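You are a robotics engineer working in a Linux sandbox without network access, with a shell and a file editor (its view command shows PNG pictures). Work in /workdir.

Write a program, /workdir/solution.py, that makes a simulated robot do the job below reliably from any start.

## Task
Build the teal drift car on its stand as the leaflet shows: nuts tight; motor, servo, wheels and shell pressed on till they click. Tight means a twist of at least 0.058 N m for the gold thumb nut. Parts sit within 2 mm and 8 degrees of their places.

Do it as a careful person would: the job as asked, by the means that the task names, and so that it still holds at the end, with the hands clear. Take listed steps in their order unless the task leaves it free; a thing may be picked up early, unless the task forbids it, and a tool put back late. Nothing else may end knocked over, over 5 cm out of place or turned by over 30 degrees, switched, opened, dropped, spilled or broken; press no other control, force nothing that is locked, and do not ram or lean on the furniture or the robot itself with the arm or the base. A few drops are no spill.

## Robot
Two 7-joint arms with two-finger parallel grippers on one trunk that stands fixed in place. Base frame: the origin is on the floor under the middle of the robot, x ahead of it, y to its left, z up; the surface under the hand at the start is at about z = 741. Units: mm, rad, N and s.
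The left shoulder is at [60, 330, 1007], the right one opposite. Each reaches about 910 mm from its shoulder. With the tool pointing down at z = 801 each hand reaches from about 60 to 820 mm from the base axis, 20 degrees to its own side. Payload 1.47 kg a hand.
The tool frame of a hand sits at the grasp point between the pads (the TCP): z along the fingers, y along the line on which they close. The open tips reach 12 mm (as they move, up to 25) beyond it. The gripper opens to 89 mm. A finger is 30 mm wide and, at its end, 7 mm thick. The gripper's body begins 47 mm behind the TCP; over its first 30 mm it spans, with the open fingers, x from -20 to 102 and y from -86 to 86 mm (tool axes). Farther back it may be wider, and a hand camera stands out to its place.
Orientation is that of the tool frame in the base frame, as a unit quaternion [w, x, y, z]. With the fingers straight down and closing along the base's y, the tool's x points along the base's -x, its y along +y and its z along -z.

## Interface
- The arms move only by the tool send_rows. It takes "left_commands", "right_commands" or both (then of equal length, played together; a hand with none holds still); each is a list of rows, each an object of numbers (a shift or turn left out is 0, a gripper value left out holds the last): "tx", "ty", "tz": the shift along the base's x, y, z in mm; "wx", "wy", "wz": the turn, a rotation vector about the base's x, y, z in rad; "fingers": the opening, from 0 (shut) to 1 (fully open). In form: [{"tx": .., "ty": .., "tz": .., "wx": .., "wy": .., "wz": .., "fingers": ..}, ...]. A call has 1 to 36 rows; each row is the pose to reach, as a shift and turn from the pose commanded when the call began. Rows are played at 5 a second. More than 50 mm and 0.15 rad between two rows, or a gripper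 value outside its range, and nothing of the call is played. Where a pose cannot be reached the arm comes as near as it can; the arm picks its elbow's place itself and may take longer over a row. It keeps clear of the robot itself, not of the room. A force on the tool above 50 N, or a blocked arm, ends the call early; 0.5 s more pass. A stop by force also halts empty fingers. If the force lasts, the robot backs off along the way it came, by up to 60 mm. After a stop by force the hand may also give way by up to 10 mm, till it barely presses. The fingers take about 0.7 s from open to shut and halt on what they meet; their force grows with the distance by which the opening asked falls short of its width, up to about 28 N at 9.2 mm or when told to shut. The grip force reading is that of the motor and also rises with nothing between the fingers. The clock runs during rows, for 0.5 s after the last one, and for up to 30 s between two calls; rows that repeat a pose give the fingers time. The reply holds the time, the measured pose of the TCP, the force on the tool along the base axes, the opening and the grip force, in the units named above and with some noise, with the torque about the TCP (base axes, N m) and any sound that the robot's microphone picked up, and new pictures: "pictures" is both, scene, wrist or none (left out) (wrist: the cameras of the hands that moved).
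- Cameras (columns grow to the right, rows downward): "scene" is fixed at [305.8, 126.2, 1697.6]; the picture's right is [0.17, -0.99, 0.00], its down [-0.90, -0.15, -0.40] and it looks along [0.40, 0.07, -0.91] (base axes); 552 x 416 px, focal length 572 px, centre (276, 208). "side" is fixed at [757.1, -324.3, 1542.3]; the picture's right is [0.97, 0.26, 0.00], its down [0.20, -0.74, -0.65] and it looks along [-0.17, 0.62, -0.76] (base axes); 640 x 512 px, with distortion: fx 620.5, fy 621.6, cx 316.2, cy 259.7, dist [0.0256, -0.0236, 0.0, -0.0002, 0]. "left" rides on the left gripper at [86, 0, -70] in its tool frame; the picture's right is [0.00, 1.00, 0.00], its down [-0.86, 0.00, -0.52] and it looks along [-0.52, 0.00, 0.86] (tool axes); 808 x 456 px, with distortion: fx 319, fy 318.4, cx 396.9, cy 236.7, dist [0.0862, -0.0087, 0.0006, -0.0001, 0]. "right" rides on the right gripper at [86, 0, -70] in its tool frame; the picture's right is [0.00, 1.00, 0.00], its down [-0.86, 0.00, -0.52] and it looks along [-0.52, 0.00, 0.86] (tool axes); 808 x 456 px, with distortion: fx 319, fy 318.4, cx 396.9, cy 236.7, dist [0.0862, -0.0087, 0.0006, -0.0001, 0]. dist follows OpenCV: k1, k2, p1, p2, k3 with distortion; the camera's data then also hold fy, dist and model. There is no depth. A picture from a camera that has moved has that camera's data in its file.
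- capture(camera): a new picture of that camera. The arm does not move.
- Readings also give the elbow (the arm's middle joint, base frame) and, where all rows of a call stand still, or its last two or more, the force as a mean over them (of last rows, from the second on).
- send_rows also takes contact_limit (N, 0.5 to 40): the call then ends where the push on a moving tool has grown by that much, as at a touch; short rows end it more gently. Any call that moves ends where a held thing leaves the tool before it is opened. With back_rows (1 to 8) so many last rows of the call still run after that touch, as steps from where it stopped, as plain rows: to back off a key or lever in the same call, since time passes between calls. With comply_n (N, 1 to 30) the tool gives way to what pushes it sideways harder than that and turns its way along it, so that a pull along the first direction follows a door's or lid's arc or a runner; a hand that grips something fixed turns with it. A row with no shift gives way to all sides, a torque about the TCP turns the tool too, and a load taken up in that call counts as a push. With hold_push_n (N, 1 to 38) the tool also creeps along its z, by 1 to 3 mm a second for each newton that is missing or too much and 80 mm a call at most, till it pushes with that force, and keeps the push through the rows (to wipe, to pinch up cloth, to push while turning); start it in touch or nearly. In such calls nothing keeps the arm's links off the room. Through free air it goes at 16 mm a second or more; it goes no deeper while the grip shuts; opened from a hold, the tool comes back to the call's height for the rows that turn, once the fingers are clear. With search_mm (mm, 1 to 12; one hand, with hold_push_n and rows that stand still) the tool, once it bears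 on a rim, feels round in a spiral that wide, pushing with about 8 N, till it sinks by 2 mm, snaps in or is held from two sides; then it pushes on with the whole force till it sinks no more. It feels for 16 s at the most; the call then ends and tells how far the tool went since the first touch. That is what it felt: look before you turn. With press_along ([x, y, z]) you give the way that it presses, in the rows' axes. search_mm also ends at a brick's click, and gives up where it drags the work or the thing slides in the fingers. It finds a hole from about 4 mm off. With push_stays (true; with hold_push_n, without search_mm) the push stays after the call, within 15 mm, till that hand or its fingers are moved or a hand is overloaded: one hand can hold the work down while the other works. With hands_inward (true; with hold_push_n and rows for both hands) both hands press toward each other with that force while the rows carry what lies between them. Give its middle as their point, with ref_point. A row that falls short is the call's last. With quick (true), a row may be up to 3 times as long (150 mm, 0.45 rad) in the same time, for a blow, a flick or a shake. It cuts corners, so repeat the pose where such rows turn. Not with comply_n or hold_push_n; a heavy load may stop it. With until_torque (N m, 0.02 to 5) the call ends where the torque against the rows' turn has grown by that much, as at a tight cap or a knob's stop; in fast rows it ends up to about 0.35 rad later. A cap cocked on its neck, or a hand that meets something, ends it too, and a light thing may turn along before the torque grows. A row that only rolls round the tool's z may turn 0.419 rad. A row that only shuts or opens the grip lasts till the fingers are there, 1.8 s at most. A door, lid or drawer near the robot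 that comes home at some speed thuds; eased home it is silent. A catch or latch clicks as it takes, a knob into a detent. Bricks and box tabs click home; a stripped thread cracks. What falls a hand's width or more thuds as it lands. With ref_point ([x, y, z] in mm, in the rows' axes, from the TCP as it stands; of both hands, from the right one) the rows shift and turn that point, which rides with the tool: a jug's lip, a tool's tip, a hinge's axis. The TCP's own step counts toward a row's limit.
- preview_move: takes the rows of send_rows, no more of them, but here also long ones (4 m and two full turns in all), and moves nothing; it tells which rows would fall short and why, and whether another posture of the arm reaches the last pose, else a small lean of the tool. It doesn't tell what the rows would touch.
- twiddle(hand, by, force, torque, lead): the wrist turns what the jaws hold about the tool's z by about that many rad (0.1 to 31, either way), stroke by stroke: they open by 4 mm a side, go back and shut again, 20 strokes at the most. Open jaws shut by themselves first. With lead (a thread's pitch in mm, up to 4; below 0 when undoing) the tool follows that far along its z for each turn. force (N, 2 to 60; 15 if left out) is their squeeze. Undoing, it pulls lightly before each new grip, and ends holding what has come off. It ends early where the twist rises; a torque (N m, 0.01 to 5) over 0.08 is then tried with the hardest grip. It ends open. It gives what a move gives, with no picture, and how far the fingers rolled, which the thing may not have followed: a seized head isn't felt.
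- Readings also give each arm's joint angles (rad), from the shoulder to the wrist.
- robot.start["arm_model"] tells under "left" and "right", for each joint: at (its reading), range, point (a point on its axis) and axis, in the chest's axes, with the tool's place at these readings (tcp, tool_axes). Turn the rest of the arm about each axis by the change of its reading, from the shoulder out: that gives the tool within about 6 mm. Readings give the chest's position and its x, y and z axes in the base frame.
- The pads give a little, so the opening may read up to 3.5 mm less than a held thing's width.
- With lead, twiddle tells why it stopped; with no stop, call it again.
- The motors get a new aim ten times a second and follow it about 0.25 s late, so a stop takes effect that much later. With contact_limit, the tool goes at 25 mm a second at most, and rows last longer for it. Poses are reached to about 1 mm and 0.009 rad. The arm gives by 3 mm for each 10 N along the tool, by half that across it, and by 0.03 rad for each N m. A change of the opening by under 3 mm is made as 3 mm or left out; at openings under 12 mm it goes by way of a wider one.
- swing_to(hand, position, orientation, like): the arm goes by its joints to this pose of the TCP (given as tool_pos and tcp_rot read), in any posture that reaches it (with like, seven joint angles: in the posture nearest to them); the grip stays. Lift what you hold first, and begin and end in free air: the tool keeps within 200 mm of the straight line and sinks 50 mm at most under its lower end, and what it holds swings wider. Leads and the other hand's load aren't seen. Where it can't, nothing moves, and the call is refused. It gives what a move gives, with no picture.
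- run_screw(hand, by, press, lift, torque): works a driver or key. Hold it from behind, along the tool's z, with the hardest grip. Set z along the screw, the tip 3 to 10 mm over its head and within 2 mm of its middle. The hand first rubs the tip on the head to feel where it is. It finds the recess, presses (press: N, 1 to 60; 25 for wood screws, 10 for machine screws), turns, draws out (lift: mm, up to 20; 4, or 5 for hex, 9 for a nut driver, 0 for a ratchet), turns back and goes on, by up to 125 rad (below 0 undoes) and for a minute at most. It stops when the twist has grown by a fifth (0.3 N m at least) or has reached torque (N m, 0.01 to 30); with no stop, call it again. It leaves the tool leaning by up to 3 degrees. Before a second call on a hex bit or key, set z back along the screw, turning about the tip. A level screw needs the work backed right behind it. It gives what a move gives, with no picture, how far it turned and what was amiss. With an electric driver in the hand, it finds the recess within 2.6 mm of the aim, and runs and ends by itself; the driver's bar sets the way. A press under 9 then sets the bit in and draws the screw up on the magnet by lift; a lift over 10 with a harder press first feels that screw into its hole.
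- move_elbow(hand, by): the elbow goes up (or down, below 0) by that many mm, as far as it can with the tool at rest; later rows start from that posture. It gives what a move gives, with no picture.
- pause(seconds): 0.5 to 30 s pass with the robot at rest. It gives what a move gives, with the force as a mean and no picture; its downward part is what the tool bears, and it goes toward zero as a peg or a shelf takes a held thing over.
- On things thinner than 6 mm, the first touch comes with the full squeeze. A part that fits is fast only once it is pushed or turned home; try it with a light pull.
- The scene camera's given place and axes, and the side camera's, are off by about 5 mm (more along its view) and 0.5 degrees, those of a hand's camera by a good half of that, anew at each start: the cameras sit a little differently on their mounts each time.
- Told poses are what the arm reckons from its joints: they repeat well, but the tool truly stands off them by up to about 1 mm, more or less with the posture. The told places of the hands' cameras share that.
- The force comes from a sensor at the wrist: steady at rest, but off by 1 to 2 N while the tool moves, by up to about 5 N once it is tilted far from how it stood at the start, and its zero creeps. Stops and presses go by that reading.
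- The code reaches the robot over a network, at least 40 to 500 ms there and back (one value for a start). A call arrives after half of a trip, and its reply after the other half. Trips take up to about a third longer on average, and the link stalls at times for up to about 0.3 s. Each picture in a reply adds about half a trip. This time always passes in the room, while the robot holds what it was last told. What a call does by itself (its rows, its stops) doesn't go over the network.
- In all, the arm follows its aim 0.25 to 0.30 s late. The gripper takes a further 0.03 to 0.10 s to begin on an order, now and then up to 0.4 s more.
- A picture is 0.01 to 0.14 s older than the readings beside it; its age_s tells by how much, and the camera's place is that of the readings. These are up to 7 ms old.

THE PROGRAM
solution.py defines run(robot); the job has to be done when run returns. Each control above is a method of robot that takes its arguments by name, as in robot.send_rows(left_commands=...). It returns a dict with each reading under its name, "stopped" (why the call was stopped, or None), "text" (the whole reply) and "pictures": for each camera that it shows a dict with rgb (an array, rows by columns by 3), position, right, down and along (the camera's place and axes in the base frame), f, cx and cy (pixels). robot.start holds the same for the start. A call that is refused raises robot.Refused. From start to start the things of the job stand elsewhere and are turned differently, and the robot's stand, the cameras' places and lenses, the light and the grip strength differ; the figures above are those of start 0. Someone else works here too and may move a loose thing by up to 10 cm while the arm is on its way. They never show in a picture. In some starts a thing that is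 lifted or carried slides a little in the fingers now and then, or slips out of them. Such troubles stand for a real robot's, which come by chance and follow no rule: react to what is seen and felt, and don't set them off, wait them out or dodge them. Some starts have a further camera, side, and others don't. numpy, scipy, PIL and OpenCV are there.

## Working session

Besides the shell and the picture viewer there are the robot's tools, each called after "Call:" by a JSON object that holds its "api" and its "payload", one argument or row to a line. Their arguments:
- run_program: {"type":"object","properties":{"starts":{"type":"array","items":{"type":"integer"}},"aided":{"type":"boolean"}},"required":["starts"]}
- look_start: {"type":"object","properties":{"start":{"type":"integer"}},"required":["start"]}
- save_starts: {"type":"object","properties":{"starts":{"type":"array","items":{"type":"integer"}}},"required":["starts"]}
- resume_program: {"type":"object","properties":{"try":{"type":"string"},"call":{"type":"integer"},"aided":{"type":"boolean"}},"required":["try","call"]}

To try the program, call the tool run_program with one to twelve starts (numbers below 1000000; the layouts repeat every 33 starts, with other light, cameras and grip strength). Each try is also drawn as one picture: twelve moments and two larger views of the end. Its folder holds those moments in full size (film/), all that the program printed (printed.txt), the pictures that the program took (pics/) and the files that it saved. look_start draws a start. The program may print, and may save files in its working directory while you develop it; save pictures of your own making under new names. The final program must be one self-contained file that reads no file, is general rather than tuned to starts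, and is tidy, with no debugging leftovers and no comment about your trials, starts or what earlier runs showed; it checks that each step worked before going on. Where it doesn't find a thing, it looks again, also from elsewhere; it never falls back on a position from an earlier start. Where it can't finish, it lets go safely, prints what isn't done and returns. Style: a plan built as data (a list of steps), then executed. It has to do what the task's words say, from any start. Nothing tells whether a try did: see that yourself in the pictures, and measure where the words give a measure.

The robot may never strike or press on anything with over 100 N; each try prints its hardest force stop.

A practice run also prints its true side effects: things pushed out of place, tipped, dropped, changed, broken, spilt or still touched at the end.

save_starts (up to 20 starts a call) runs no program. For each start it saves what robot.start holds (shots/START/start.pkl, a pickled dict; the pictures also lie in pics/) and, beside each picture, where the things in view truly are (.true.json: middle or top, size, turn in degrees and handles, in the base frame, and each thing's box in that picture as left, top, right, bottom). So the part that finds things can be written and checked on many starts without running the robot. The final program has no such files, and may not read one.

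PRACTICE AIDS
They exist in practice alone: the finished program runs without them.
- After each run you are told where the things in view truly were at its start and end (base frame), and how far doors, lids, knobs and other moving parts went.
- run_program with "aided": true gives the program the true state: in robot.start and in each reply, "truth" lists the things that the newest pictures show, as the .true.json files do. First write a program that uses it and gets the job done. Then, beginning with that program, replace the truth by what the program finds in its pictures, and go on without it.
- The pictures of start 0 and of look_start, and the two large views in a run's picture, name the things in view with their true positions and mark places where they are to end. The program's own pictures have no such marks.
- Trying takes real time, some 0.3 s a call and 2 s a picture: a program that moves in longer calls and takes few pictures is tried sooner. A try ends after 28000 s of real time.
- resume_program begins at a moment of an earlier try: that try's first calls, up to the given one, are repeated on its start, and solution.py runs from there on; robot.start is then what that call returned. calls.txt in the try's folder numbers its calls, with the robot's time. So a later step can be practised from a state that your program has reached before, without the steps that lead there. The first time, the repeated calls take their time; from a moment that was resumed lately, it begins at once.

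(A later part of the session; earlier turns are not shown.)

```bash
cd /workdir && cat src/d_kit.py src/e_arm.py
```

```text
# ---------------------------------------------------------------- the kit

@dataclass
class Grip:
    """Two opposite faces of a part: the axis across them, where they lie on it, points spread over them,
    how far beyond their middle the finger tips may reach, and by how many degrees the pads may lean on them."""
    axis: int
    span: tuple
    face: np.ndarray
    depths: tuple
    leans: tuple

    @property
    def width(self):
        return self.span[1] - self.span[0]

    @property
    def area(self):
        return np.sort(np.ptp(self.face, axis=0))[1:].prod()


def flat_grip(axis, span, first, second, depths=(-1, 0, 1, 2, 3, 4.5, 6, 8), leans=(0,)):
    """Faces that cover these ranges of the two axes after the grip's axis."""
    a, b = np.meshgrid(*(np.linspace(low, high, 17)[1::2] for low, high in (first, second)))
    return Grip(axis, span, np.roll(np.c_[a.ravel(), b.ravel(), np.full(64, np.mean(span))], axis + 1, axis=1),
                depths, leans)


UPRIGHT, OVER = pose(), pose(turn=X * np.pi)
SIDES, ENDS = ([pose(turn=s * axis * np.pi / 2) for s in (1, -1)] for axis in (X, Y))


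@dataclass(eq=False)
class Kind:
    """A kind of part. Its frame has z up as it is to sit; the first grip is the one to fit it with."""
    name: str
    colour: str
    shape: Shape
    spans: list
    grips: list = ()
    spins: int = 1
    rests: tuple = (UPRIGHT,)

    def turns(self):
        """The turns about z that leave the part as it was."""
        return np.array([pose(turn=Z * 2 * np.pi * k / self.spins) for k in range(self.spins)])

    @property
    def middle(self):
        return Z * (self.shape.corners.min(0) + self.shape.corners.max(0)) / 2

    @property
    def size(self):
        return np.ptp(self.shape.corners, axis=0).max()

    @property
    def area(self):
        return np.sort(np.ptp(self.shape.corners, axis=0))[1:].prod()

    def turned_over(self, frame):
        return frame @ pose(2 * self.middle, X * np.pi)

    def apart(self, first, second):
        """How far two poses of the part differ: at its middle, and in angle."""
        turns = inv(first) @ second @ self.turns()
        cosine = (np.trace(turns[:, :3, :3], axis1=1, axis2=2).max() - 1) / 2 if self.spins < 3 else turns[0, 2, 2]
        return np.linalg.norm(apply(first, self.middle) - apply(second, self.middle)), np.arccos(np.clip(cosine, -1, 1))


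def brick(name, colour, half_x, half_y, height, radius, patches=()):
    xs, ys, zs = both(half_x), both(half_y), (0, height)
    grips = [flat_grip(0, xs, both(half_y - radius / 2), zs), flat_grip(1, ys, zs, both(half_x - radius))]
    return Kind(name, colour, Shape([slab(half_x, half_y, radius, zs, colour)], patches), [(xs, ys, zs)], grips, 2,
                (UPRIGHT, OVER, SIDES[0], ENDS[0]))


def arc(start, middle, stop):
    share = np.linspace(-1, 1, 7)[:-1, None]
    start, middle, stop = np.array([start, middle, stop], float)
    return middle + share * (stop - start) / 2 + share ** 2 * ((start + stop) / 2 - middle)


def pane(front, side, rear, nose, tail):
    """A window across the shell, from three points of its right edge and the middles of its other two."""
    front, side, rear, mirror = np.array([front, side, rear, (1, -1, 1)], float)
    outline = [arc(front * mirror, nose, front), arc(front, side, rear), arc(rear, tail, rear * mirror),
               arc(rear * mirror, side * mirror, front * mirror)]
    return Patch(np.vstack(outline), unit(np.cross(rear - front, Y)), 'teal')


def shell_shape():
    def section(x, low, foot, top, high):
        return [(x, -foot, low), (x, foot, low), (x, top, high), (x, -top, high)]

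    body = [(-76, 1, 25, 23, 14), (-62, 0, 28, 26, 22), (-31, 0, 29, 28, 27.5), (58, 0, 29, 27, 30), (76, 4, 27, 26, 30)]
    cabin = [(-30, 27, 27, 26, 27.5), (-2, 27, 28, 20, 40), (35, 27, 28, 20.5, 39.5), (56, 27, 27, 25, 30.4)]
    solids = [Solid(np.array([section(*a), section(*b)], float), 'teal')
              for run in (body, cabin) for a, b in zip(run, run[1:])]
    patches = [pane((-27.7, 26.2, 28.6), (-15, 23, 35), (-2.2, 20.2, 40.8), (-32.4, 0, 30.2), (-3.9, 0, 42.2)),
               pane((35.1, 20.9, 40.3), (45.6, 23.4, 36), (56.1, 25.8, 31.1), (35.9, 0, 41.7), (57.2, 0, 32.7)),
               Patch(slab(5, 27.2, 3.1, [32.5], 'black').ends[0] + 71.2 * X, Z, 'black')]
    return Shape([], [patch.at(pose(-1.2 * Z)) for patch in patches], solids, 1.5)


def chassis_solids():
    solids = [block(both(72.4), both(14.9), (0, FLOOR), 'black')]
    for x, half_x, half_y in ((-32.07, 6, 12), (-5.6, 7.9, 22), (12.9, 8, 13.5), (62.47, 8, 12.5)):
        for s in (-1, 1):
            solids += [block((x + s * half_x, x + s * (half_x + 1.1)), both(half_y + 1.1), (FLOOR, 5.3), 'black'),
                       block((x - half_x, x + half_x), (s * half_y, s * (half_y + 1.1)), (FLOOR, 5.3), 'black')]
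    solids += [block(xs, both(8.9), (FLOOR, 14.9), 'azure') for xs in ((-52.05, -38.6), (39.4, 52.4))]
    solids += [rod((x, 0, 0), 2.7, (14.9, 24.6), 'black') for x in POSTS]
    for x in STUDS:
        solids += [rod((x, 0, 0), 3.27, (FLOOR, SHOULDER), 'azure'), rod((x, 0, 0), 2, (SHOULDER, 22.6), 'metal')]
    for s in (-1, 1):
        solids += [block((-72.4, -61.5), (s * 14.9, s * 16.9), (0, FLOOR), 'black'),
                   block((-17.2, 21.35), (s * 14.9, s * 25), (0, FLOOR), 'black'),
                   block((-21.1, 25.1), (s * 25.5, s * 29), (-4, 3.3), 'metal'),
                   rod((-67.55, s * 10, 0), 1.5, (FLOOR, 12.2), 'metal')]
        for x in AXLES:
            solids += [block((x - 2.3, x + 2.3), (s * 16.2, s * 19), (2.6, 14.8), 'azure'),
                       rod((x, 0, AXLE_Z), 3.8, (s * 19, s * 21.5), 'metal', 1),
                       rod((x, 0, AXLE_Z), 1.35, (s * 21.5, s * 26.8), 'metal', 1)]
    return solids + [rod((53.2, 0, 9.25), 7.1, (-15, -13), 'metal', 1)]


def spans_of(solids):
    return [tuple(zip(solid.ends.min((0, 1)), solid.ends.max((0, 1)))) for solid in solids]


FLOOR, SHOULDER, AXLE_Z = 1.86, 13.57, 9.38
POSTS, STUDS, AXLES = (-46.04, 49.44), (-19.06, 27.42), (-46.03, 44.97)
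SPRINGS = [((x - 7, x + 3), both(16), (2, 16)) for x in AXLES]
STAND = [((-56, 60), both(36.5), (-55, -49.5)), ((-28, 32), both(11.5), (-49, 0)), ((-21.1, 25.1), both(29), (-5, 0))]
CHASSIS = Kind('chassis', 'black', Shape(chassis_solids(), [], [block(*span, 'metal') for span in STAND], 1.5),
               spans_of(chassis_solids()) + SPRINGS + STAND)

MOTOR = Kind('motor', 'orange',
             Shape([block(both(11.83), both(7.38), (0, 3.84), 'black'), rod((0, 0, 8.83), 7.02, both(11.41), 'orange', 0),
                    rod((0, 0, 8.83), 2.74, (13.94, 16.23), 'gold', 0)]),
             [(both(11.8), both(7.4), (0, 15.9)), ((11.8, 16.2), both(2.8), (6, 11.6))],
             [flat_grip(0, (-11.41, 16.23), both(2.3), (6.5, 11.1)), flat_grip(1, both(7.2), (1, 9.5), both(11))],
             rests=(UPRIGHT, OVER, *SIDES, ENDS[1]))
SERVO = Kind('servo', 'blue',
             Shape([block(both(11.28), both(5.19), (0, 12.47), 'blue'), rod((5.79, 0, 0), 4.38, (12.83, 14.27), 'white')]),
             [(both(11.3), both(5.3), (0, 12.5)), ((1.4, 10.2), both(4.4), (12.5, 14.3))],
             [flat_grip(0, both(11.3), both(5), (0, 12.4)), flat_grip(1, both(5.3), (0, 12.4), both(11))],
             rests=(UPRIGHT, OVER, *SIDES, *ENDS))
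CONTROLLER = replace(brick('speed controller', 'green', 12.9, 7.06, 10.85, 0.9),
                     shape=Shape([slab(12.9, 7.06, 0.9, (0, 8.86), 'green')], [],
                                 [block((x - 0.6, x + 0.6), both(6.8), (8.86, 10.85), 'green')
                                  for x in np.linspace(-11.2, 11.2, 9)]))
BATTERY = brick('battery', 'yellow', 21.35, 7.2, 10.3, 1.3)
BUMPER = brick('bumper', 'pink', 20.95, 4.96, 9.76, 3.4, [disc((x, 0, 9.77), 1.89, Z, 'pink') for x in both(10)])
DECK = Kind('top deck', 'red',
            Shape([slab(28.08, 8.02, 4, (0, 1.6), 'red')], [disc((x, 0, 1.61), 2.2, Z, 'red') for x in both(23.15)]),
            [(both(28), both(8), (0, 1.6))],
            [flat_grip(0, both(28.08), both(4), (0, 1.6), (1.2, 3.5, 4.5, 6)),
             flat_grip(1, both(8), (0, 1.6), both(12), (1.2, 3, 3.7, 4.5))], 2,
            (UPRIGHT, pose(11.05 * Z)))
NUT = Kind('nut', 'gold', Shape([rod((0, 0, 0), 6.4, (3, 11.77), 'gold'), rod((0, 0, 0), 4.75, (0, 3), 'gold')],
                                [disc((0, 0, 11.78), 1.93, Z, 'black'), disc((0, 0, -0.01), 1.93, -Z, 'black')]),
           [(both(6.4), both(4.5), (0, 11.8)), (both(4.5), both(6.4), (0, 11.8))],
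           [flat_grip(0, both(6.4), both(2), (3, 11.8))], 24, (UPRIGHT, OVER, SIDES[0]))
WHEEL = Kind('wheel', 'black', Shape([rod((0, 0, 0), 12.25, both(4.25), 'black')], [disc(4.26 * way, 10.2, way, 'black') for way in (Z, -Z)]),
             [(both(12.5), both(6), both(4.5)), (both(6), both(12.5), both(4.5)), (both(10), both(10), both(4.5))],
             [flat_grip(0, both(12.5), both(2.5), both(4))], 24, (SIDES[0], UPRIGHT, OVER))
SHELL = Kind('shell', 'teal', shell_shape(), [(both(78), both(30), (0, 32)), ((-25, 55), both(25), (32, 43))],
             [flat_grip(1, both(29.5), (8, 26), both(16), (4, 7, 10, 13), (0, -4, 4, -8, 8, -12, 12))], rests=(UPRIGHT, OVER, *SIDES))
RACK = Kind('rack', 'tan',
            Shape([slab(43.85, 14.9, 3, (0, 3.6), 'tan')]
                  + [block(x + np.array(xs), ys, (3.6, 8.6), 'tan') for x in both(22.1) for s in (-1, 1)
                     for xs, ys in ((both(11.4), (s * 5, s * 7.9)), ((s * 8.8, s * 11.4), both(5)))], spacing=1.5),
            [(both(44), both(15), (0, 4)), (both(33.5), both(8), (4, 9))], spins=2)
REST = Kind('rest', 'tan',
            Shape([slab(21.4, 14.9, 2, (0, 3.3), 'tan')]
                  + [block((s * 15, s * 18.6), both(12.9), (3.3, 11.05), 'tan') for s in (-1, 1)]),
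            [(both(21.4), both(14.9), (0, 3.3))] + [((s * 15, s * 18.6), both(12.9), (3.3, 11.05)) for s in (-1, 1)],
            spins=2)


# ---------------------------------------------------------------- boxes and the robot's own shape

class Boxes:
    """Oriented boxes, made from (x, y, z) ranges in a frame."""

    def __init__(self, spans=(), frame=np.eye(4)):
        spans = np.array(spans, float).reshape(-1, 3, 2)
        self.centres, self.halves = apply(frame, spans.mean(2)), np.ptp(spans, axis=2) / 2
        self.axes = np.broadcast_to(frame[:3, :3], (len(spans), 3, 3))

    def __add__(self, other):
        total = Boxes()
        for name in ('centres', 'halves', 'axes'):
            setattr(total, name, np.concatenate([getattr(self, name), getattr(other, name)]))
        return total

    def distance(self, points):
        """From each point to each box."""
        x, y, z = (abs(points @ axis.T - (axis * self.centres).sum(1)) - half
                   for axis, half in zip(self.axes.transpose(2, 0, 1), self.halves.T))
        outside = np.sqrt(np.maximum(x, 0) ** 2 + np.maximum(y, 0) ** 2 + np.maximum(z, 0) ** 2)
        return outside + np.minimum(np.maximum(np.maximum(x, y), z), 0)

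    def clearance(self, spans, frames, most=20):
        """The least gap to boxes with these ranges in each of the frames, by separating axes."""
        own = Boxes(spans)
        centres = own.centres @ frames[:, :3, :3].transpose(0, 2, 1) + frames[:, None, :3, 3]
        frame, mine, other = np.nonzero(self.distance(centres) - np.linalg.norm(own.halves, axis=1)[:, None] < most)
        turn = np.tensordot(frames[:, :3, :3], self.axes, (1, 1))[frame, :, other].transpose(1, 2, 0).copy()
        offset = np.einsum('nck,nc->kn', frames[frame, :3, :3], self.centres[other] - centres[frame, mine])
        a, b, size = own.halves.T[:, mine], self.halves.T[:, other], abs(turn)
        gaps = np.maximum(abs(offset) - a - (size * b).sum(1),
                          abs((offset[:, None] * turn).sum(0)) - b - (size * a[:, None]).sum(0)).max(0)
        near, one, two = gaps < most, [1, 2, 0], [2, 0, 1]
        turn, size, offset, a, b = turn[..., near], size[..., near], offset[:, None, near], a[:, None, near], b[:, near]
        edges = (abs(offset[two] * turn[one] - offset[one] * turn[two]) - a[one] * size[two] - a[two] * size[one]
                 - b[one] * size[:, two] - b[two] * size[:, one] - 1e-3) / np.sqrt(np.maximum(1 - size ** 2, 1e-8))
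        edges[size > 0.9999] = -np.inf
        least = np.full(len(frames), float(most))
        np.minimum.at(least, frame[near], np.maximum(gaps[near], edges.max((0, 1))))
        return least


WIDEST = 88.8
STRAIGHT = 0.62
CAMERA = pose((86.3, 0, -69.7), orthonormal(np.array([Y, (-0.856, 0, -0.517), (-0.517, 0, 0.856)]).T))
LINKS = [(1, (0, 0, 0), (0, 75, 0), 45), (1, (0, 70, 20), (0, 70, 110), 45), (1, (0, 70, 110), (0, 0, 190), 50),
         (2, (0, 0, 190), (52, 0, 293), 52), (3, (52, 0, 293), (52, 75, 293), 50), (3, (52, 75, 293), (0, 75, 370), 48),
         (3, (0, 75, 370), (-25, 0, 400), 48), (4, (-25, 0, 400), (-25, 0, 480), 45),
         (4, (-25, 0, 480), (-25, 68, 570), 32), (4, (-25, 62, 570), (-25, 62, 645), 36),
         (5, (-25, 0, 635), (-101, 0, 635), 50), (5, (-101, 0, 610), (-101, 0, 730), 42)]


def tip_depth(width):
    """How far the finger tips reach beyond the TCP at that opening."""
    return np.sqrt(55 ** 2 - (width / 2 - 8.93) ** 2) - 29.74


def pad_spans(narrow, wide):
    """The room that the pads take as they move between two openings, in the tool's frame."""
    depths = tip_depth(np.linspace(narrow, wide, 5))
    tip, root, inner, outer = depths.max(), depths.min() - 39, narrow / 2, wide / 2
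    layers = [(15, outer + 6.5, tip - 2.5), (12.5, outer + 6.5, tip), (8.5, outer + 11.5, tip - 7.5)]
    return [(both(x), (s * inner, s * y), (root, z)) for x, y, z in layers for s in (-1, 1)]


def hand_spans(narrow, wide):
    """The same for the whole hand; all but the pads are given some mm to spare."""
    tip = tip_depth(np.linspace(narrow, wide, 5)).max()
    levers = [(both(x), (s * (narrow / 2 - 1), s * (wide / 2 + y)), (-90, tip - z))
              for x, y, z in ((16, 21, 39), (16, 34, 47), (10, 52, 57)) for s in (-1, 1)]
    return pad_spans(narrow, wide) + levers + [
        (both(26), both(53), (-80, -44)), (both(36), both(53), (-160, -80)), ((-59, 0), both(20), (-125, -75)),
        ((0, 80), both(10), (-130, -82)), ((64, 107), both(19), (-102, -59))]


class Kinematics:
    """An arm's joints as screws, taken back to the posture in which all of them read zero."""

    def __init__(self, model, chest):
        self.limits = np.array(model['range'], float)
        self.set_screws(unit(np.array(model['axis'], float)), np.array(model['point'], float) + chest)
        back = self.links(-np.array([model['at']], float))[0]
        self.tool = back[6] @ pose(np.array(model['tcp']) + chest, orthonormal(np.array(model['tool_axes']).T))
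        self.set_screws((back[:, :3, :3] @ self.axes[..., None])[..., 0],
                        np.array([apply(frame, point) for frame, point in zip(back, self.points)]))
        self.shoulder = self.points[1]
        mirror = np.array([1, np.sign(self.shoulder[1]), 1])
        balls = [(link, *(self.shoulder + mirror * point), 1, radius)
                 for link, start, stop, radius in LINKS for point in np.linspace(start, stop, 4)]
        self.balls = np.array(balls)

    def set_screws(self, axes, points):
        self.axes, self.points, self.screws = axes, points, np.zeros((7, 4, 4))
        self.screws[:, :3, :3] = np.cross(np.eye(3), axes[:, None])
        self.screws[:, :3, 3] = np.cross(points, axes)

    def links(self, joints):
        """How each link has moved from the zero posture, for each row of joint angles."""
        angles = joints[..., None, None]
        moves = np.eye(4) + np.sin(angles) * self.screws + (1 - np.cos(angles)) * (self.screws @ self.screws)
        for k in range(1, 7):
            moves[:, k] = moves[:, k - 1] @ moves[:, k]
        return moves

    def forward(self, joints):
        """The tool's poses and Jacobians."""
        links = self.links(joints)
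        tools = links[:, 6] @ self.tool
        axes = (links[..., :3, :3] @ self.axes[..., None])[..., 0]
        points = (links[..., :3, :3] @ self.points[..., None])[..., 0] + links[..., :3, 3]
        return tools, np.concatenate([np.cross(axes, tools[:, None, :3, 3] - points), axes], 2).transpose(0, 2, 1)

    def seeds(self, goals, swivel):
        """Postures to start the search from: elbow up, the tool down and turned like the goal."""
        side, away = self.axes[0, 2], goals[:, :3, 3] - self.shoulder
        joints = np.tile([0, 0.5, swivel, 1.5, 0, 1.1, 0], (len(goals), 1))
        joints[:, 0] = np.sign(side) * heading(away.T) - 0.7 * swivel
        relative = self.forward(joints)[0][:, :3, :3].transpose(0, 2, 1) @ goals[:, :3, :3]
        roll = np.arctan2(relative[:, 1, 0] - relative[:, 0, 1], relative[:, 0, 0] + relative[:, 1, 1])
        joints[:, 6] = roll * np.sign(self.axes[6] @ self.tool[:3, 2])
        return joints

    def solve(self, goals, joints, rounds=12):
        """Postures for the goals that keep the third joint of the given ones, and which of them get there."""
        joints, free = np.array(joints, float), [0, 1, 3, 4, 5, 6]
        for _ in range(rounds):
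            tools, slopes = self.forward(joints)
            slopes = slopes[:, :, free] / np.repeat([300, 1], 3)[:, None]
            errors = np.c_[(goals[:, :3, 3] - tools[:, :3, 3]) / 300,
                           Rotation.from_matrix(goals[:, :3, :3] @ tools[:, :3, :3].transpose(0, 2, 1)).as_rotvec()]
            across, size = slopes.transpose(0, 2, 1), (errors ** 2).sum(1)
            step = np.linalg.solve(across @ slopes + (1e-4 + 0.1 * size[:, None, None]) * np.eye(6),
                                   across @ errors[..., None])[..., 0]
            joints[:, free] += step / np.maximum(1, abs(step).max(1, keepdims=True) / 0.5)
            joints = np.clip(joints, self.limits[:, 0] + 0.1, self.limits[:, 1] - 0.1)
            joints[:, 3] = np.maximum(joints[:, 3], STRAIGHT)
        return joints, size < 1e-6

    def gaps(self, joints, boxes):
        """The gap to the boxes all along the arm's links, for each posture."""
        centres = self.links(joints)[:, self.balls[:, 0].astype(int), :3] @ self.balls[:, 1:5, None]
        return boxes.distance(centres[..., 0]).min(2) - self.balls[:, 5]


# ---------------------------------------------------------------- moving an arm

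class Arm:
    """One arm: where it was sent (`aim`), where it is (`tool`), what it holds (`load`), feels and hears.

    The told place of its camera is truer than that of its tool; `bias` carries the one over to the other.
    """

    def __init__(self, robot, hand):
        self.robot, self.hand = robot, hand
        self.model = Kinematics(robot.start['arm_model'][hand], np.round(robot.start['chest position']))
        self.mount, self.calibrated = np.eye(4), False
        self.zero, self.bias, self.load, self.sounds = np.zeros(3), np.zeros(3), None, []
        self.note(robot.start)
        self.aim, self.opening = self.tool, WIDEST

    def note(self, reply):
        def read(name):
            return np.array(reply[f'{self.hand}_{name}'], float)

        self.tool = pose(read('tool_pos') + self.bias, Rotation.from_quat(np.roll(read('tcp_rot'), -1)).as_matrix())
        self.joints, self.width = read('joint angles'), float(read('gripper_width'))
        self.raw_force, self.torque, self.stopped = read('wrist_force'), read('ft_torque'), reply.get('stopped')
        self.sounds += re.findall('[a-z]+', str(reply.get('heard') or ''))

    def call(self, control, may_stop=False, **arguments):
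        try:
            self.note(getattr(self.robot, control)(**arguments))
        except self.robot.Refused as refusal:
            raise NoWay(f'a move was refused ({refusal})') from None
        if self.load and ('left the tool' in (self.stopped or '') or self.width < self.load.grip.width - 7):
            self.aim, self.load.held, self.load = self.tool, None, None
            raise Mishap('the part slipped out of the fingers')
        if self.stopped and not may_stop:
            self.aim = self.tool
            raise Trouble(self.stopped.split(';')[0])

    @property
    def force(self):
        return self.raw_force - self.zero

    @property
    def clicked(self):
        """Whether a part was heard to click, and not to pop out again."""
        return next((sound != 'pop' for sound in reversed(self.sounds) if sound in ('snap', 'click', 'pop')), False)

    def tare(self):
        self.zero = self.raw_force

    def follow(self, path, openings=(), **limits):
        """Sends the tool through these poses, one a row. Returns whether it got to the end within the limits."""
        rows = [dict(zip(('tx', 'ty', 'tz', 'wx', 'wy', 'wz'), np.r_[
            target[:3, 3] - self.aim[:3, 3], rotvec(target[:3, :3] @ self.aim[:3, :3].T)].tolist())) for target in path]
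        for row, opening in zip(rows, openings):
            self.opening = float(np.clip(opening, 0, WIDEST))
            row['fingers'] = self.opening / WIDEST
        self.call('send_rows', bool(limits), **{f'{self.hand}_commands': rows}, **limits)
        if self.stopped:
            passed = [at for ends in zip([self.aim] + path, path) for at in [ends[0]] + self.line(*ends, 1, 0.01)]
            path = [min(passed, key=lambda at: np.linalg.norm(step_between(at, self.tool)))]
        self.aim = path[-1]
        return not self.stopped

    @staticmethod
    def line(start, stop, speed, turn_step=0.12):
        """The poses of a straight move at that many mm a second."""
        shift, turn = stop[:3, 3] - start[:3, 3], rotvec(stop[:3, :3] @ start[:3, :3].T)
        count = int(np.ceil(max(np.linalg.norm(shift) * 5 / speed, np.linalg.norm(turn) / turn_step, 1)))
        return [pose(start[:3, 3] + shift * k / count, rot(turn * k / count) @ start[:3, :3])
                for k in range(1, count + 1)]

    def move(self, *goals, speed=100, **limits):
        path = [self.aim]
        for goal in goals:
            path += self.line(path[-1], goal, speed)
        path = path[1:] + path[-1:]
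        return all(self.follow(path[k:k + 36], **limits) for k in range(0, len(path), 36))

    def grip(self, opening):
        self.follow([self.aim] * 2, [opening] * 2)

    def swing(self, goal, joints):
        quaternion = np.roll(Rotation.from_matrix(goal[:3, :3]).as_quat(), 1)
        self.call('swing_to', hand=self.hand, position=(goal[:3, 3] - self.bias).tolist(),
                  orientation=quaternion.tolist(), like=joints.tolist())
        self.aim = goal

    def twiddle(self, by, torque, lead):
        """Turns what is between the fingers, and lets go. Returns whether the twist rose to that torque."""
        self.call('twiddle', True, hand=self.hand, by=float(by), torque=torque, lead=lead)
        self.aim, self.opening = self.tool, self.width
        return 'rose to the torque' in (self.stopped or '')

    def lean(self, push, square):
        """Changes the aim so that the tool pushes with that force, and keeps it turned like `square`."""
        change, along = push + self.force, self.tool[:3, 2]
        slopes = self.model.forward(self.joints[None])[1][0]
        give = slopes @ slopes[:3].T @ change / 1e6
        shift = give[:3] + 0.15 * change + 0.1 * along * (along @ change)
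        turn = rot(give[3:] + 0.7 * rotvec(square[:3, :3] @ self.tool[:3, :3].T))
        self.move(pose(self.aim[:3, 3] + shift, turn @ self.aim[:3, :3]), speed=15)

    def look(self):
        """A picture from the hand's camera, with the fingers as screens."""
        view = View(self.robot.capture(camera=self.hand)['pictures'][self.hand], self.mount)
        view.tool = view.told @ inv(CAMERA)
        change = view.tool[:3, 3] - self.tool[:3, 3]
        self.tool, self.aim, self.bias = view.tool, shifted(self.aim, change), self.bias + change
        fingers = [block(*span, 'black') for span in hand_spans(self.width, self.width + 5)[:10]]
        view.screens = [(Shape(fingers, spacing=50), view.tool)]
        return view
```

```bash
cd /workdir && cat src/f_plan.py
```

```text
# ---------------------------------------------------------------- the workplace

FINGERS_DOWN = np.diag([1.0, -1, -1])
TABLE_LEVEL, NEAR_EDGE = 742, 300
HOVER = 45
PAD_SETBACK = 1.2
MOST_FALL = 14
SHOVE = 35
PINCH = 2  # how far the finger tips aim into the mat to pinch up something thin


@dataclass(eq=False)
class Thing:
    """Something that was seen, and what it rests in. While a hand has it by a grip, `held` is its pose in the
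    tool's frame; once it is on the car, `seat` tells where."""
    kind: Kind
    frame: np.ndarray
    views: list = field(default_factory=list)
    support: 'Thing' = None
    grip: Grip = None
    held: np.ndarray = None
    seat: 'Seat' = None

    @property
    def middle(self):
        return apply(self.frame, self.kind.middle)

    def rest(self):
        """The way in which it lies on the table."""
        ups = (self.frame @ self.kind.turns())[:, 2, :3]
        return max(self.kind.rests, key=lambda rest: (ups @ rest[2, :3]).max() - rest[2, 3])

    def better_rests(self):
        """The ways to lie that are nearer to the kind's first and best one."""
        best = self.kind.rests[0][2, :3]
        return [rest for rest in self.kind.rests if (rest - self.rest())[2, :3] @ best > 0.5]

    def boxes(self):
        return Boxes(self.kind.spans, self.frame)


class Room:
    """The stand with what is round it, the things on the table, and the tool's poses in which the fingers missed."""
    MAT = ((-165, 185), both(340))
    STAND_HEIGHT = 55

    def __init__(self, car):
        self.car, self.level, self.things, self.missed = car, car[2, 3] - self.STAND_HEIGHT, [], []

    def furniture(self, pinch=0):
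        """The table, the wall, the leaflets that lean back behind the mat, and the next workplace."""
        corner = pose((*self.car[:2, 3], self.level))
        flat = [(both(900), both(1500), (-100, -pinch)), (both(900), (355, 500), (0, 1200)),
                ((-180, 205), (-1500, -412), (0, 50)), ((85, 160), (-480, -412), (0, 175))]
        leaning = [((0, 150), span, (0, 350)) for span in (both(190), (-900, -470))]
        return Boxes(flat, corner) + Boxes(leaning, corner @ pose((205, 0, -2), Y * 38 * DEG))

    def standing(self, without=None):
        """The car and the other things."""
        others = [thing.boxes() for thing in self.things if thing is not without and thing.held is None]
        return sum(others, Boxes(CHASSIS.spans, self.car))

    def obstacles(self, without=None):
        return self.furniture(self.pinch(without) if without else 0) + self.standing(without)

    def pinch(self, thing):
        return (PINCH + self.level - self.surface(thing.middle)) * (thing.middle[2] < self.level + 2.2)

    def screens(self, *without):
        """What may stand between a camera and the thing looked at."""
        return [(CHASSIS.shape, self.car)] + [(thing.kind.shape, thing.frame) for thing in self.things
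                                              if thing not in without and thing.held is None]

    def count(self, kind):
        return sum(thing.kind is kind for thing in self.things)

    def loose(self, kind):
        return [thing for thing in self.things if thing.kind is kind and not thing.seat and thing.held is None]

    def holds(self, place):
        """Whether a place is on this workplace's part of the table."""
        x, y = (place - self.car[:3, 3])[:2]
        return -395 < y < 355 and NEAR_EDGE < place[0] and x < 215

    def ways_out(self, thing):
        """How a thing may swerve as it is lifted: not at all, or away from the car where it lies close to that."""
        x, y, z = thing.middle - self.car[:3, 3]
        away = np.array([x - np.clip(x, -45, 45), y, 0])
        room_left = np.linalg.norm(away) - thing.kind.size / 2
        return [0 * away] + [slope * unit(away) for slope, near in ((1.5, 55), (5, 20)) if room_left < near and z < 0]

    def mat_margin(self, place):
        """How far inside the mat's edge a place is."""
        return min(min(at - low, high - at) for at, (low, high) in zip(place - self.car[:3, 3], self.MAT))

    def surface(self, place):
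        return self.level - 2 * (self.mat_margin(place) < 0)


# ---------------------------------------------------------------- grasps and ways

@dataclass
class Stance:
    """An arm at a thing: the thing's pose, the tool's pose in the thing's frame, the tool's path from there
    to where it hovers, and the posture at that hover."""
    arm: Arm
    frame: np.ndarray
    grasp: np.ndarray
    path: np.ndarray
    joints: np.ndarray
    cost: float
    thing: Thing = None
    grip: Grip = None
    opening: float = WIDEST
    settles: bool = False


def grasps(kind, grip, pitches, offsets, slides=(0,)):
    """Tool poses on a grip, in the part's frame, and what each costs for the part of the faces that it misses.

    The tool is pitched about the grip's axis and offset along its own x, at places slid along the faces' length.
    """
    across, length = np.eye(3)[grip.axis], np.ptp(grip.face, axis=0)
    offset, depth = (np.ravel(values) for values in np.meshgrid(offsets, grip.depths))
    poses, costs = [], []
    for side, pitch, slide in itertools.product((1, -1) if kind.spins == 1 else (1,), pitches, slides):
        along = rot(across * pitch * DEG) @ -Z
        axes = np.array([np.cross(side * across, along), side * across, along]).T
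        middle = grip.face.mean(0) + slide * np.eye(3)[length.argmax()]
        face = (grip.face - middle) @ axes
        sideways, deep = 15 - abs(face[:, 0] - offset[:, None]), depth[:, None] - PAD_SETBACK - face[:, 2]
        share = np.mean(np.clip(np.minimum(sideways, deep) + 0.5, 0, 1) * np.clip((sideways + deep - 1) / 2, 0, 1), 1)
        for k in np.flatnonzero(((share > 0.3) | (share * grip.area > 45)) & (abs(slide) < length.max() / 2)):
            poses.append(pose(middle + axes @ [offset[k], 0, depth[k] - tip_depth(grip.width)], axes))
            costs.append(3 * (1 - share[k]) + 0.05 * (abs(offset[k]) + abs(slide)))
    return np.array(poses), np.array(costs)


def hand_costs(obstacles, spans, passed, least):
    """What it costs to bring the hand through each row of poses: infinite where it has less room than `least`."""
    gaps = np.full(len(passed), 4.0)
    for k in range(passed.shape[1]):
        index = np.flatnonzero(gaps > least)
        gaps[index] = np.minimum(gaps[index], obstacles.clearance(spans, passed[index, k], 4))
    return np.where(gaps > least, 1.6 * ((4 - gaps) / 3.5) ** 3, np.inf)


def sight_costs(obstacles, tools, targets):
    """What it costs that something stands between the hand's camera and what it is to look at."""
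    eyes = (tools @ CAMERA)[:, :3, 3]
    points = targets[:, None] + np.linspace(0.2, 0.8, 9)[:, None] * (eyes - targets)[:, None]
    return 1.5 * np.clip(1 - obstacles.distance(points).min((1, 2)) / 12, 0, 1)


def arm_costs(arm, room, tools, hovers):
    """What it costs the arm to be at each tool pose and its hover, and its posture at the hover."""
    costs, postures, furniture = np.full(len(tools), np.inf), np.zeros((len(tools), 7)), room.furniture()
    in_reach = np.ones(len(tools), bool)
    for swivel in (0, -0.4, 0.4, -0.8, 0.8, -1.2):
        index = np.flatnonzero(in_reach & (costs > abs(swivel) + 0.2))
        if not len(index):
            break
        down, there = arm.model.solve(tools[index], arm.model.seeds(tools[index], swivel))
        up, above = arm.model.solve(hovers[index], down, 6)
        gap = np.minimum(arm.model.gaps(down, furniture), arm.model.gaps(up, furniture)).min(1)
        bend = np.minimum(down[:, 3], up[:, 3])
        cost = (abs(swivel) + np.clip(1 - (gap - 14) / 10, 0, 1) + 4 * np.maximum(abs(down[:, 6]) - 2.7, 0)
                + 3 * np.maximum(0.85 - bend, 0))
        better = there & above & (gap > 14) & (cost < costs[index])
        costs[index[better]], postures[index[better]], in_reach[index] = cost[better], up[better], bend > STRAIGHT
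    return costs, postures


def stances(arm, room, thing, frames, grasp_poses, costs, spans, way=None, aside=(0, 0, 0), window=0.5, least=0.3):
    """The stances for a thing at one of these poses and in one of these grasps, down to `window` behind the best.

    `way` holds the shifts by which the thing leaves a seat. Without it the thing is on the table, and leaves
    upward, then back along the tool and `aside`.
    """
    if not len(grasp_poses):
        return []
    tools = (frames[None] @ grasp_poses[:, None]).reshape(-1, 4, 4)
    tilt = np.arccos(np.clip(-tools[:, 2, 2], -1, 1))
    totals = np.broadcast_to(costs.reshape(len(grasp_poses), -1), (len(grasp_poses), len(frames))).ravel()
    totals = totals + np.where(tilt < 95 * DEG, 1.2 * tilt + 1.5 * tilt ** 2, np.inf)
    for off in (inv(missed) @ tools for missed in room.missed if way is None):
        totals += 2 * (np.linalg.norm(off[:, :3, 3], axis=1) < 20) * (off[:, [0, 1, 2], [0, 1, 2]].min(1) > 0.93)
    order, obstacles, found = np.argsort(totals)[:np.isfinite(totals).sum()], room.obstacles(thing), []
    for index in np.split(order, range(300, len(order), 300)):
        if not len(index) or totals[index[0]] > min([stance.cost for stance in found], default=np.inf) + window:
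            break
        passed, carried = (np.repeat(at[:, None], 4 if way is None else len(way) + 1, 1)
                           for at in (tools[index], frames[index % len(frames)]))
        back = unit(Z * 0.3 + aside - tools[index, None, :3, 2])
        for poses in (passed, carried):
            poses[:, 1:, :3, 3] += Z * 12 + back * [[0], [16], [HOVER - 12]] if way is None else way
        totals[index] += hand_costs(obstacles, spans, passed, least + 0.5 * (way is None))
        if way is None:
            totals[index] += hand_costs(obstacles, thing.kind.spans, carried[:, 2:], 0.5)
        index, passed = index[np.isfinite(totals[index])], passed[np.isfinite(totals[index])]
        extra, postures = arm_costs(arm, room, passed[:, 0], passed[:, -1])
        if way is None:
            extra += sight_costs(obstacles, passed[:, 1], frames[index % len(frames), :3] @ [*thing.kind.middle, 1])
        found += [Stance(arm, frames[k % len(frames)], grasp_poses[k // len(frames)], path, joints, totals[k] + more)
                  for k, path, joints, more in zip(index, passed, postures, extra) if np.isfinite(more)]
    return sorted(found, key=lambda stance: stance.cost)


def cheapest_grasps(found):
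    """The different grasps among these stances, each with its least cost."""
    best = {}
    for stance in found:
        best.setdefault(stance.grasp.tobytes(), stance)
    return np.array([s.grasp for s in best.values()]).reshape(-1, 4, 4), np.array([s.cost for s in best.values()])


def route(arm, room, goal, joints):
    """Poses and postures to swing through so that the arm, the hand and its load keep clear."""
    obstacles, furniture = room.obstacles(), room.furniture()
    spans = hand_spans(min(arm.width, arm.opening), max(arm.width, arm.opening))

    def gaps(tools):
        gap = obstacles.clearance(spans, tools)
        return np.minimum(gap, obstacles.clearance(arm.load.kind.spans, tools @ arm.load.held)) if arm.load else gap

    def raised(frame, posture):
        inward = unit((arm.model.shoulder - frame[:3, 3]) * [1, 1, 0])
        frames = [shifted(frame, up * Z + back * inward) for up, back in ((25, 0), (55, 0), (40, 15), (120, 30))]
        high = pose((480, 0.55 * arm.model.shoulder[1], room.level + 250), frame[:3, :3])
        frames = np.array(frames + [high, pose(high[:3, 3], FINGERS_DOWN)])
        postures, there = arm.model.solve(frames, np.vstack([[posture] * 5, arm.model.seeds(frames[5:], 0)]), 25)
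        return list(zip(frames[there], postures[there]))

    def risk(start, stop):
        """Zero where the swing has all the room wanted, which is less near the two ends of the way."""
        postures = np.linspace(start, stop, 30)
        tools = arm.model.forward(postures)[0]
        if not (arm.model.gaps(postures, furniture) > link_gaps).all():
            return np.inf
        wanted = (end_gaps - 2 + 0.3 * np.linalg.norm(tools[:, None, :3, 3] - ends[:, :3, 3], axis=2)).min(1)
        room_left = gaps(tools)
        if (room_left < min(end_gaps.min() - 2, 1.5)).any():
            return np.inf
        return max((np.minimum(wanted, 16) - room_left).max(), 0)

    nodes = [(arm.tool, arm.joints), (goal, joints)]
    ends, end_postures = (np.array(column) for column in zip(*nodes))
    end_gaps, link_gaps = gaps(ends), np.minimum(arm.model.gaps(end_postures, furniture).min(0) - 4, 10)
    nodes += raised(*nodes[0]) + raised(*nodes[1])
    queue, done = [(0, [0], True)], set()
    while queue:
        length, path, checked = heapq.heappop(queue)
        here = path[-1]
        if here in done or np.isinf(length):
            continue
        if not checked:
            heapq.heappush(queue, (length + risk(nodes[path[-2]][1], nodes[here][1]), path, True))
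            continue
        if here == 1:
            return [nodes[k] for k in path[1:]]
        done.add(here)
        for k in set(range(len(nodes))) - done:
            rise = abs(nodes[k][0][2, 3] - nodes[here][0][2, 3])
            cost = 0.4 + abs(nodes[k][1] - nodes[here][1]).max() + rise / 100
            heapq.heappush(queue, (length + cost, path + [k], False))
    raise NoWay('no clear way for the arm')


@dataclass(eq=False)
class Seat:
    """Where a part goes, in the car's frame. The part first meets it `entry` mm out, and has found its way in
    once it is less than `caught` mm out; the fingers bring it to `short` mm out. Then the grasps to consider,
    and the force to feel the way in with."""
    kind: Kind
    frame: np.ndarray
    entry: float
    caught: float
    short: float = 0
    out: np.ndarray = field(default_factory=lambda: Z)
    grips: int = 1
    pitches: tuple = tuple(range(-50, 51, 10))
    offsets: tuple = (0, -3, 3, -6, 6, -9, 9)
    push: float = 5

    def way(self, car):
        """The shifts by which the part comes off, the last one to where it hovers."""
        clear = self.out * (self.entry + 2.5)
        lift = Z * (22 if self.out[2] else 34)
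        return np.array([clear / 2, clear, clear + lift / 2, clear + lift]) @ car[:3, :3].T


def seat_stances(arm, room, thing, seat, grasp_poses, costs, width, window=0.5, least=0.3):
    frames = room.car @ shifted(seat.frame, seat.out * seat.short) @ thing.kind.turns()
    return stances(arm, room, thing, frames, grasp_poses, costs, hand_spans(width, width + 5), seat.way(room.car),
                   window=window, least=least)


def press_stances(arm, room, thing, point):
    """The ways to bring the shut fingers to a point of a seated thing, best first: their tips from above, or their
    edge from the side."""
    out, up = thing.frame[:3, 2], thing.frame[2, :3]
    if out[2] > 0.5:
        choices = np.array(list(itertools.product((0, -8, 8, -16, 16), range(0, 360, 15), (0, -3, 3, -6, 6))))
        poses = [pose(point, rot(X * tilt * DEG) @ rot(Z * yaw * DEG) @ FINGERS_DOWN) @ pose((offset, 0, 0.5 - tip_depth(0)))
                 for tilt, yaw, offset in choices]
        costs, lifts = abs(choices) @ (1 / 12, 0, 1 / 12), (0, 6, 19)
    else:
        poses = [pose(point + 15 * Z + (tip_depth(0) - 10) * up, orthonormal(np.array([side, np.cross(side, up), -up]).T))
                 for side in (Z, -Z)]
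        costs, lifts = np.zeros(2), (0, 18, 36)
    return stances(arm, room, thing, thing.frame[None], np.array(poses), costs, hand_spans(0, 0), 6 * out + np.outer(lifts, Z))


def screw_stances(arm, room, nut, seat):
    """The ways to turn a nut on its seat, best first, each with how far the hand may roll to either side."""
    grip, rolls, found = replace(NUT.grips[0], depths=(4.5,)), np.arange(-15, 16) / 10, []
    opening, obstacles = grip.width + 8, room.obstacles(nut)
    for stance in seat_stances(arm, room, nut, seat, *grasps(NUT, grip, (0,), (0,)), grip.width, 2):
        tools = np.array([stance.path[0] @ pose(turn=Z * roll) for roll in rolls])
        wrist = stance.joints[6] + rolls * np.sign(arm.model.axes[6] @ arm.model.tool[:3, 2])
        blocked = ((obstacles.clearance(hand_spans(grip.width, opening), tools) < 0.5) | (abs(rolls) > 1.45)
                   | (abs(wrist) > arm.model.limits[6, 1] - 0.15))
        found.append((replace(stance, opening=opening),
                      rolls[blocked & (rolls < 0)].max() + 0.1, rolls[blocked & (rolls > 0)].min() - 0.1))
    return sorted(found, key=lambda way: 0.2 * way[0].cost - np.log(max(way[2] - way[1], 0.01)))


def take_stances(arm, room, thing, grip, grasp_poses, costs, window=0.5):
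    """The ways to take a thing where it lies by one of these grasps, best first."""
    leans = np.array(grip.leans) * DEG
    pivot = pose(Z * (tip_depth(grip.width) - np.mean(grip.depths)))
    rolls = np.array([pivot @ pose(turn=X * lean) @ inv(pivot) for lean in leans])
    grasp_poses, costs = (grasp_poses[:, None] @ rolls).reshape(-1, 4, 4), (costs[:, None] + 8 * abs(leans)).ravel()
    found = []
    for (spare, penalty), aside in itertools.product(((12, 0), (6, 0.7)), room.ways_out(thing)):
        opening = min(grip.width + spare, WIDEST)
        options = stances(arm, room, thing, thing.frame @ thing.kind.turns(), grasp_poses,
                          costs + penalty + 0.3 * aside.any(), hand_spans(grip.width, opening), aside=aside, window=window)
        found += [replace(stance, thing=thing, grip=grip, opening=opening) for stance in options]
    return sorted(found, key=lambda stance: stance.cost)


def direct_takes(arm, room, things, seat):
    """The ways to take one of these things so that it can go straight on the seat, best first."""
    found = []
    for grip in seat.kind.grips[:seat.grips]:
        options = seat_stances(arm, room, things[0], seat, *grasps(seat.kind, grip, seat.pitches, seat.offsets),
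                               grip.width, 2.5)
        for thing in things if options else ():
            found += take_stances(arm, room, thing, grip, *cheapest_grasps(options))
    return sorted(found, key=lambda stance: stance.cost)


def free_spots(room, thing, shoulder):
    """Places in front of the stand with much room round them and within easy reach of that shoulder, best first."""
    spots = np.array([(x, y, 0) for x in range(430, 700, 15) for y in range(-260, 190, 15)], float)
    spots += [0, room.car[1, 3], room.level + 25]
    size = np.linalg.norm(np.ptp(thing.kind.shape.corners, axis=0)[:2]) / 2
    gaps = room.standing(thing).distance(spots).min(1) - size
    margins = np.array([room.mat_margin(spot) for spot in spots])
    costs = (np.maximum(70 - gaps, 0) / 15 + 0.7 * (margins < 0) + 3 * (abs(margins) < 0.6 * size + 6)
             + np.linalg.norm((spots - thing.middle)[:, :2], axis=1) / 400
             + np.maximum(np.linalg.norm((spots - shoulder)[:, :2], axis=1) - 660, 0) / 10)
    chosen = []
    for k in np.argsort(costs):
        if gaps[k] > 10 and all(np.linalg.norm(spots[k] - spot) > 60 for spot, _ in chosen):
            chosen.append((spots[k], costs[k]))
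    return [(np.array([*spot[:2], room.surface(spot)]), cost) for spot, cost in chosen[:6]]


def laid(kind, rest, place, yaw):
    """The pose of a thing that lies in that way with its middle over the place."""
    turn = rot(Z * yaw) @ rest[:3, :3]
    return pose(place - (turn @ kind.middle) * [1, 1, 0] + Z * (rest[2, 3] - (kind.shape.corners @ turn[2]).min()), turn)


def laid_flat(room, thing):
    """The pose next to a thing's in which it lies flat on the table."""
    rest, frames = thing.rest(), thing.frame @ thing.kind.turns()
    turn = frames[np.argmax(frames[:, 2, :3] @ rest[2, :3]), :3, :3] @ rest[:3, :3].T
    return laid(thing.kind, rest, np.array([*thing.middle[:2], room.surface(thing.middle)]), heading(turn[:, 0]))


def tipping_angle(kind, rest, axis):
    """How far a thing that lies in that way may lean about one of its axes and still settle back."""
    frame = laid(kind, rest, 0 * Z, 0)
    corners = apply(frame, kind.shape.corners)
    foot = corners[corners[:, 2] < 0.3] @ np.cross(Z, frame[:3, axis])
    return np.arctan2(abs(foot).max(), apply(frame, kind.middle)[2])


def lay_stances(arm, room, thing, rest, grip, grasp_poses, costs, shoulder):
    """The best ways to lay a thing down in that way, with room round it and handy for that shoulder.

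    Where the hand would meet the table first, it lets go with the thing leaning or a little short.
    """
    kind, spans, spots = thing.kind, hand_spans(grip.width, grip.width + 8), free_spots(room, thing, shoulder)
    table, releases, found = Boxes([(both(500), both(500), (-99, 0))]), [], []
    for lean in (0, -0.4, 0.4, -0.75, 0.75):
        leaning = rest @ pose(turn=np.eye(3)[grip.axis] * lean * tipping_angle(kind, rest, grip.axis))
        falls = 2 * np.ceil(np.maximum(1 - table.clearance(spans, laid(kind, leaning, 0 * Z, 0) @ grasp_poses), 0) / 2)
        releases += [(bool(lean or fall) + 1.5 * abs(lean) + 0.25 * fall, leaning, fall, falls == fall)
                     for fall in np.unique(falls[falls <= MOST_FALL])]
    for penalty, leaning, fall, chosen in sorted(releases, key=lambda release: release[0]) if spots else ():
        if found and found[0].cost < penalty + costs[chosen].min() + 1:
            continue
        frames = np.array([laid(kind, leaning, place + fall * Z, yaw * DEG) for place, _ in spots for yaw in range(0, 360, 30)])
        extra = np.repeat([cost for _, cost in spots], 12) + [0.25 * kind.apart(thing.frame, at)[1] for at in frames]
        options = stances(arm, room, thing, frames, grasp_poses[chosen], costs[chosen, None] + extra + penalty, spans, window=0)
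        found = sorted(found + [replace(stance, settles=penalty > 0) for stance in options[:1]], key=lambda stance: stance.cost)
    return found


def relocation(arms, room, thing, rest, thorough):
    """The best stances to take a thing where it lies and to lay it in that way where the first arm has it handy."""
    least, best = np.inf, None
    pitches, offsets = (range(-180, 180, 5), range(-14, 15, 2)) if thorough else (range(-180, 180, 10), range(-10, 11, 5))
    for arm, grip in itertools.product(arms, thing.kind.grips):
        penalty = 1.5 * (arm is not arms[0])
        if penalty + 1.5 < least and abs(rest[2, grip.axis]) < 0.5:
            poses, costs = grasps(thing.kind, grip, pitches, offsets, (0, -15, 15))
            lean = 0 if rest is thing.rest() else 0.75 * tipping_angle(thing.kind, rest, grip.axis)
            tilts = np.maximum(np.arccos(np.clip(-poses[:, :3, 2] @ rest[2, :3], -1, 1)) - lean, 0)
            upward = tilts < (80 if lean else 70 if thorough else 60) * DEG
            takes = take_stances(arm, room, thing, grip, poses[upward], costs[upward] + penalty, 4 if lean else 0.8)
            lays = lay_stances(arm, room, thing, rest, grip, *cheapest_grasps(takes), arms[0].model.shoulder)
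            if lays and lays[0].cost < least:
                least, best = lays[0].cost, (next(t for t in takes if np.allclose(t.grasp, lays[0].grasp)), lays[0])
    return best


def shoves(arms, room, thing):
    """The ways to shove a thing to where it has more room, with the back of the shut fingers, best first.
    Each stance's frame has its y along the shove."""
    corners, obstacles, found = apply(thing.frame, thing.kind.shape.corners), room.obstacles(thing), []
    standing = room.standing(thing)
    for yaw in range(0, 360, 20):
        frame = pose(thing.middle, Z * yaw * DEG)
        along, local = frame[:3, 1], apply(inv(frame), corners)
        passed = np.array([shifted(thing.frame, 2 * Z + along * by) for by in np.linspace(0, SHOVE, 6)])
        gaps = obstacles.clearance(thing.kind.spans, passed)
        if gaps.min() < min(gaps[0], 1) - 1.5 or not room.holds(thing.middle + 2 * SHOVE * along):
            continue
        xs, ys, zs = zip(local.min(0), local.max(0))
        poses, costs = grasps(thing.kind, flat_grip(1, [ys[0] + SHOVE - 6.5] * 2, zs, xs), range(-60, 61, 15), range(-15, 16, 5))
        edge = pose(Y * (ys[0] + SHOVE))
        poses = np.vstack([edge @ pose(turn=X * lean * DEG) @ inv(edge) @ poses @ pose(turn=Z * roll)
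                           for lean in (0, -15, 15, -30, 30) for roll in (0, np.pi)])
        way = np.array([-along * (SHOVE + 7) * share + Z * up for share, up in ((0.3, 0), (0.6, 0), (1, 0), (1, 20), (1, HOVER))])
        behind = thing.boxes().clearance(pad_spans(0, 0), pose(way[2]) @ frame @ poses, 2) > 1
        poses, costs = poses[behind], np.tile(costs, 10)[behind]
        costs += 0.1 * (SHOVE - standing.clearance(thing.kind.spans, passed[-1:], SHOVE)) + along[0]
        for arm in arms:
            options = stances(arm, room, thing, frame[None], poses, costs + 1.5 * (arm is not arms[0]), hand_spans(0, 0),
                              way, window=0, least=1)
            found += [replace(stance, thing=thing) for stance in options[:1]]
    return sorted(found, key=lambda stance: stance.cost)


def frees(arms, room, shove):
    """Whether a thing could be taken after that shove."""
    thing, before = shove.thing, shove.thing.frame
    thing.frame = shifted(before, SHOVE * shove.frame[:3, 1])
    thing.frame = laid_flat(room, thing)
    way = relocation(arms, room, thing, thing.rest(), False)
    thing.frame = before
    return bool(way)


def viewpoints(arm, room, place, size):
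    """Poses and postures from which the hand's camera sees a place aslant and from all round, and what they cost."""
    leans = [rot(Y * pitch * DEG) @ rot(X * roll * DEG) for pitch in (-40, -20, 0, 20, 40) for roll in (-25, 0, 25)]
    tools = np.array([pose(place, rot(Z * yaw * DEG) @ lean @ FINGERS_DOWN) @ pose((x, 0, -size / 2 - z))
                      for yaw in range(0, 360, 30) for lean in leans for x, z in ((0, 35), (25, 35), (0, 75))])
    obstacles = room.obstacles()
    tools = tools[(obstacles.clearance(hand_spans(WIDEST, WIDEST), tools) > 12) & (unit((tools @ CAMERA)[:, :3, 3] - place)[:, 2] > 0.45)]
    rays = (tools @ CAMERA)[:, :3, 3] - place
    costs, postures = arm_costs(arm, room, tools, tools)
    costs += (3 * sight_costs(obstacles, tools, np.tile(place, (len(tools), 1))) + np.linalg.norm(rays, axis=1) / 50
              + 6 * abs(unit(rays)[:, 2] - 0.7) + 2 * (1 + tools[:, 2, 2]))
    chosen, total = [], 0
    for _ in range(4):
        total += costs.min(initial=np.inf)
        if np.isfinite(total):
            chosen.append(costs.argmin())
            costs = costs + 12 * np.maximum(unit(rays) @ unit(rays[chosen[-1]]) - 0.4, 0)
    return total, [(tools[k], postures[k]) for k in sorted(chosen, key=lambda k: postures[k, 6])]
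```

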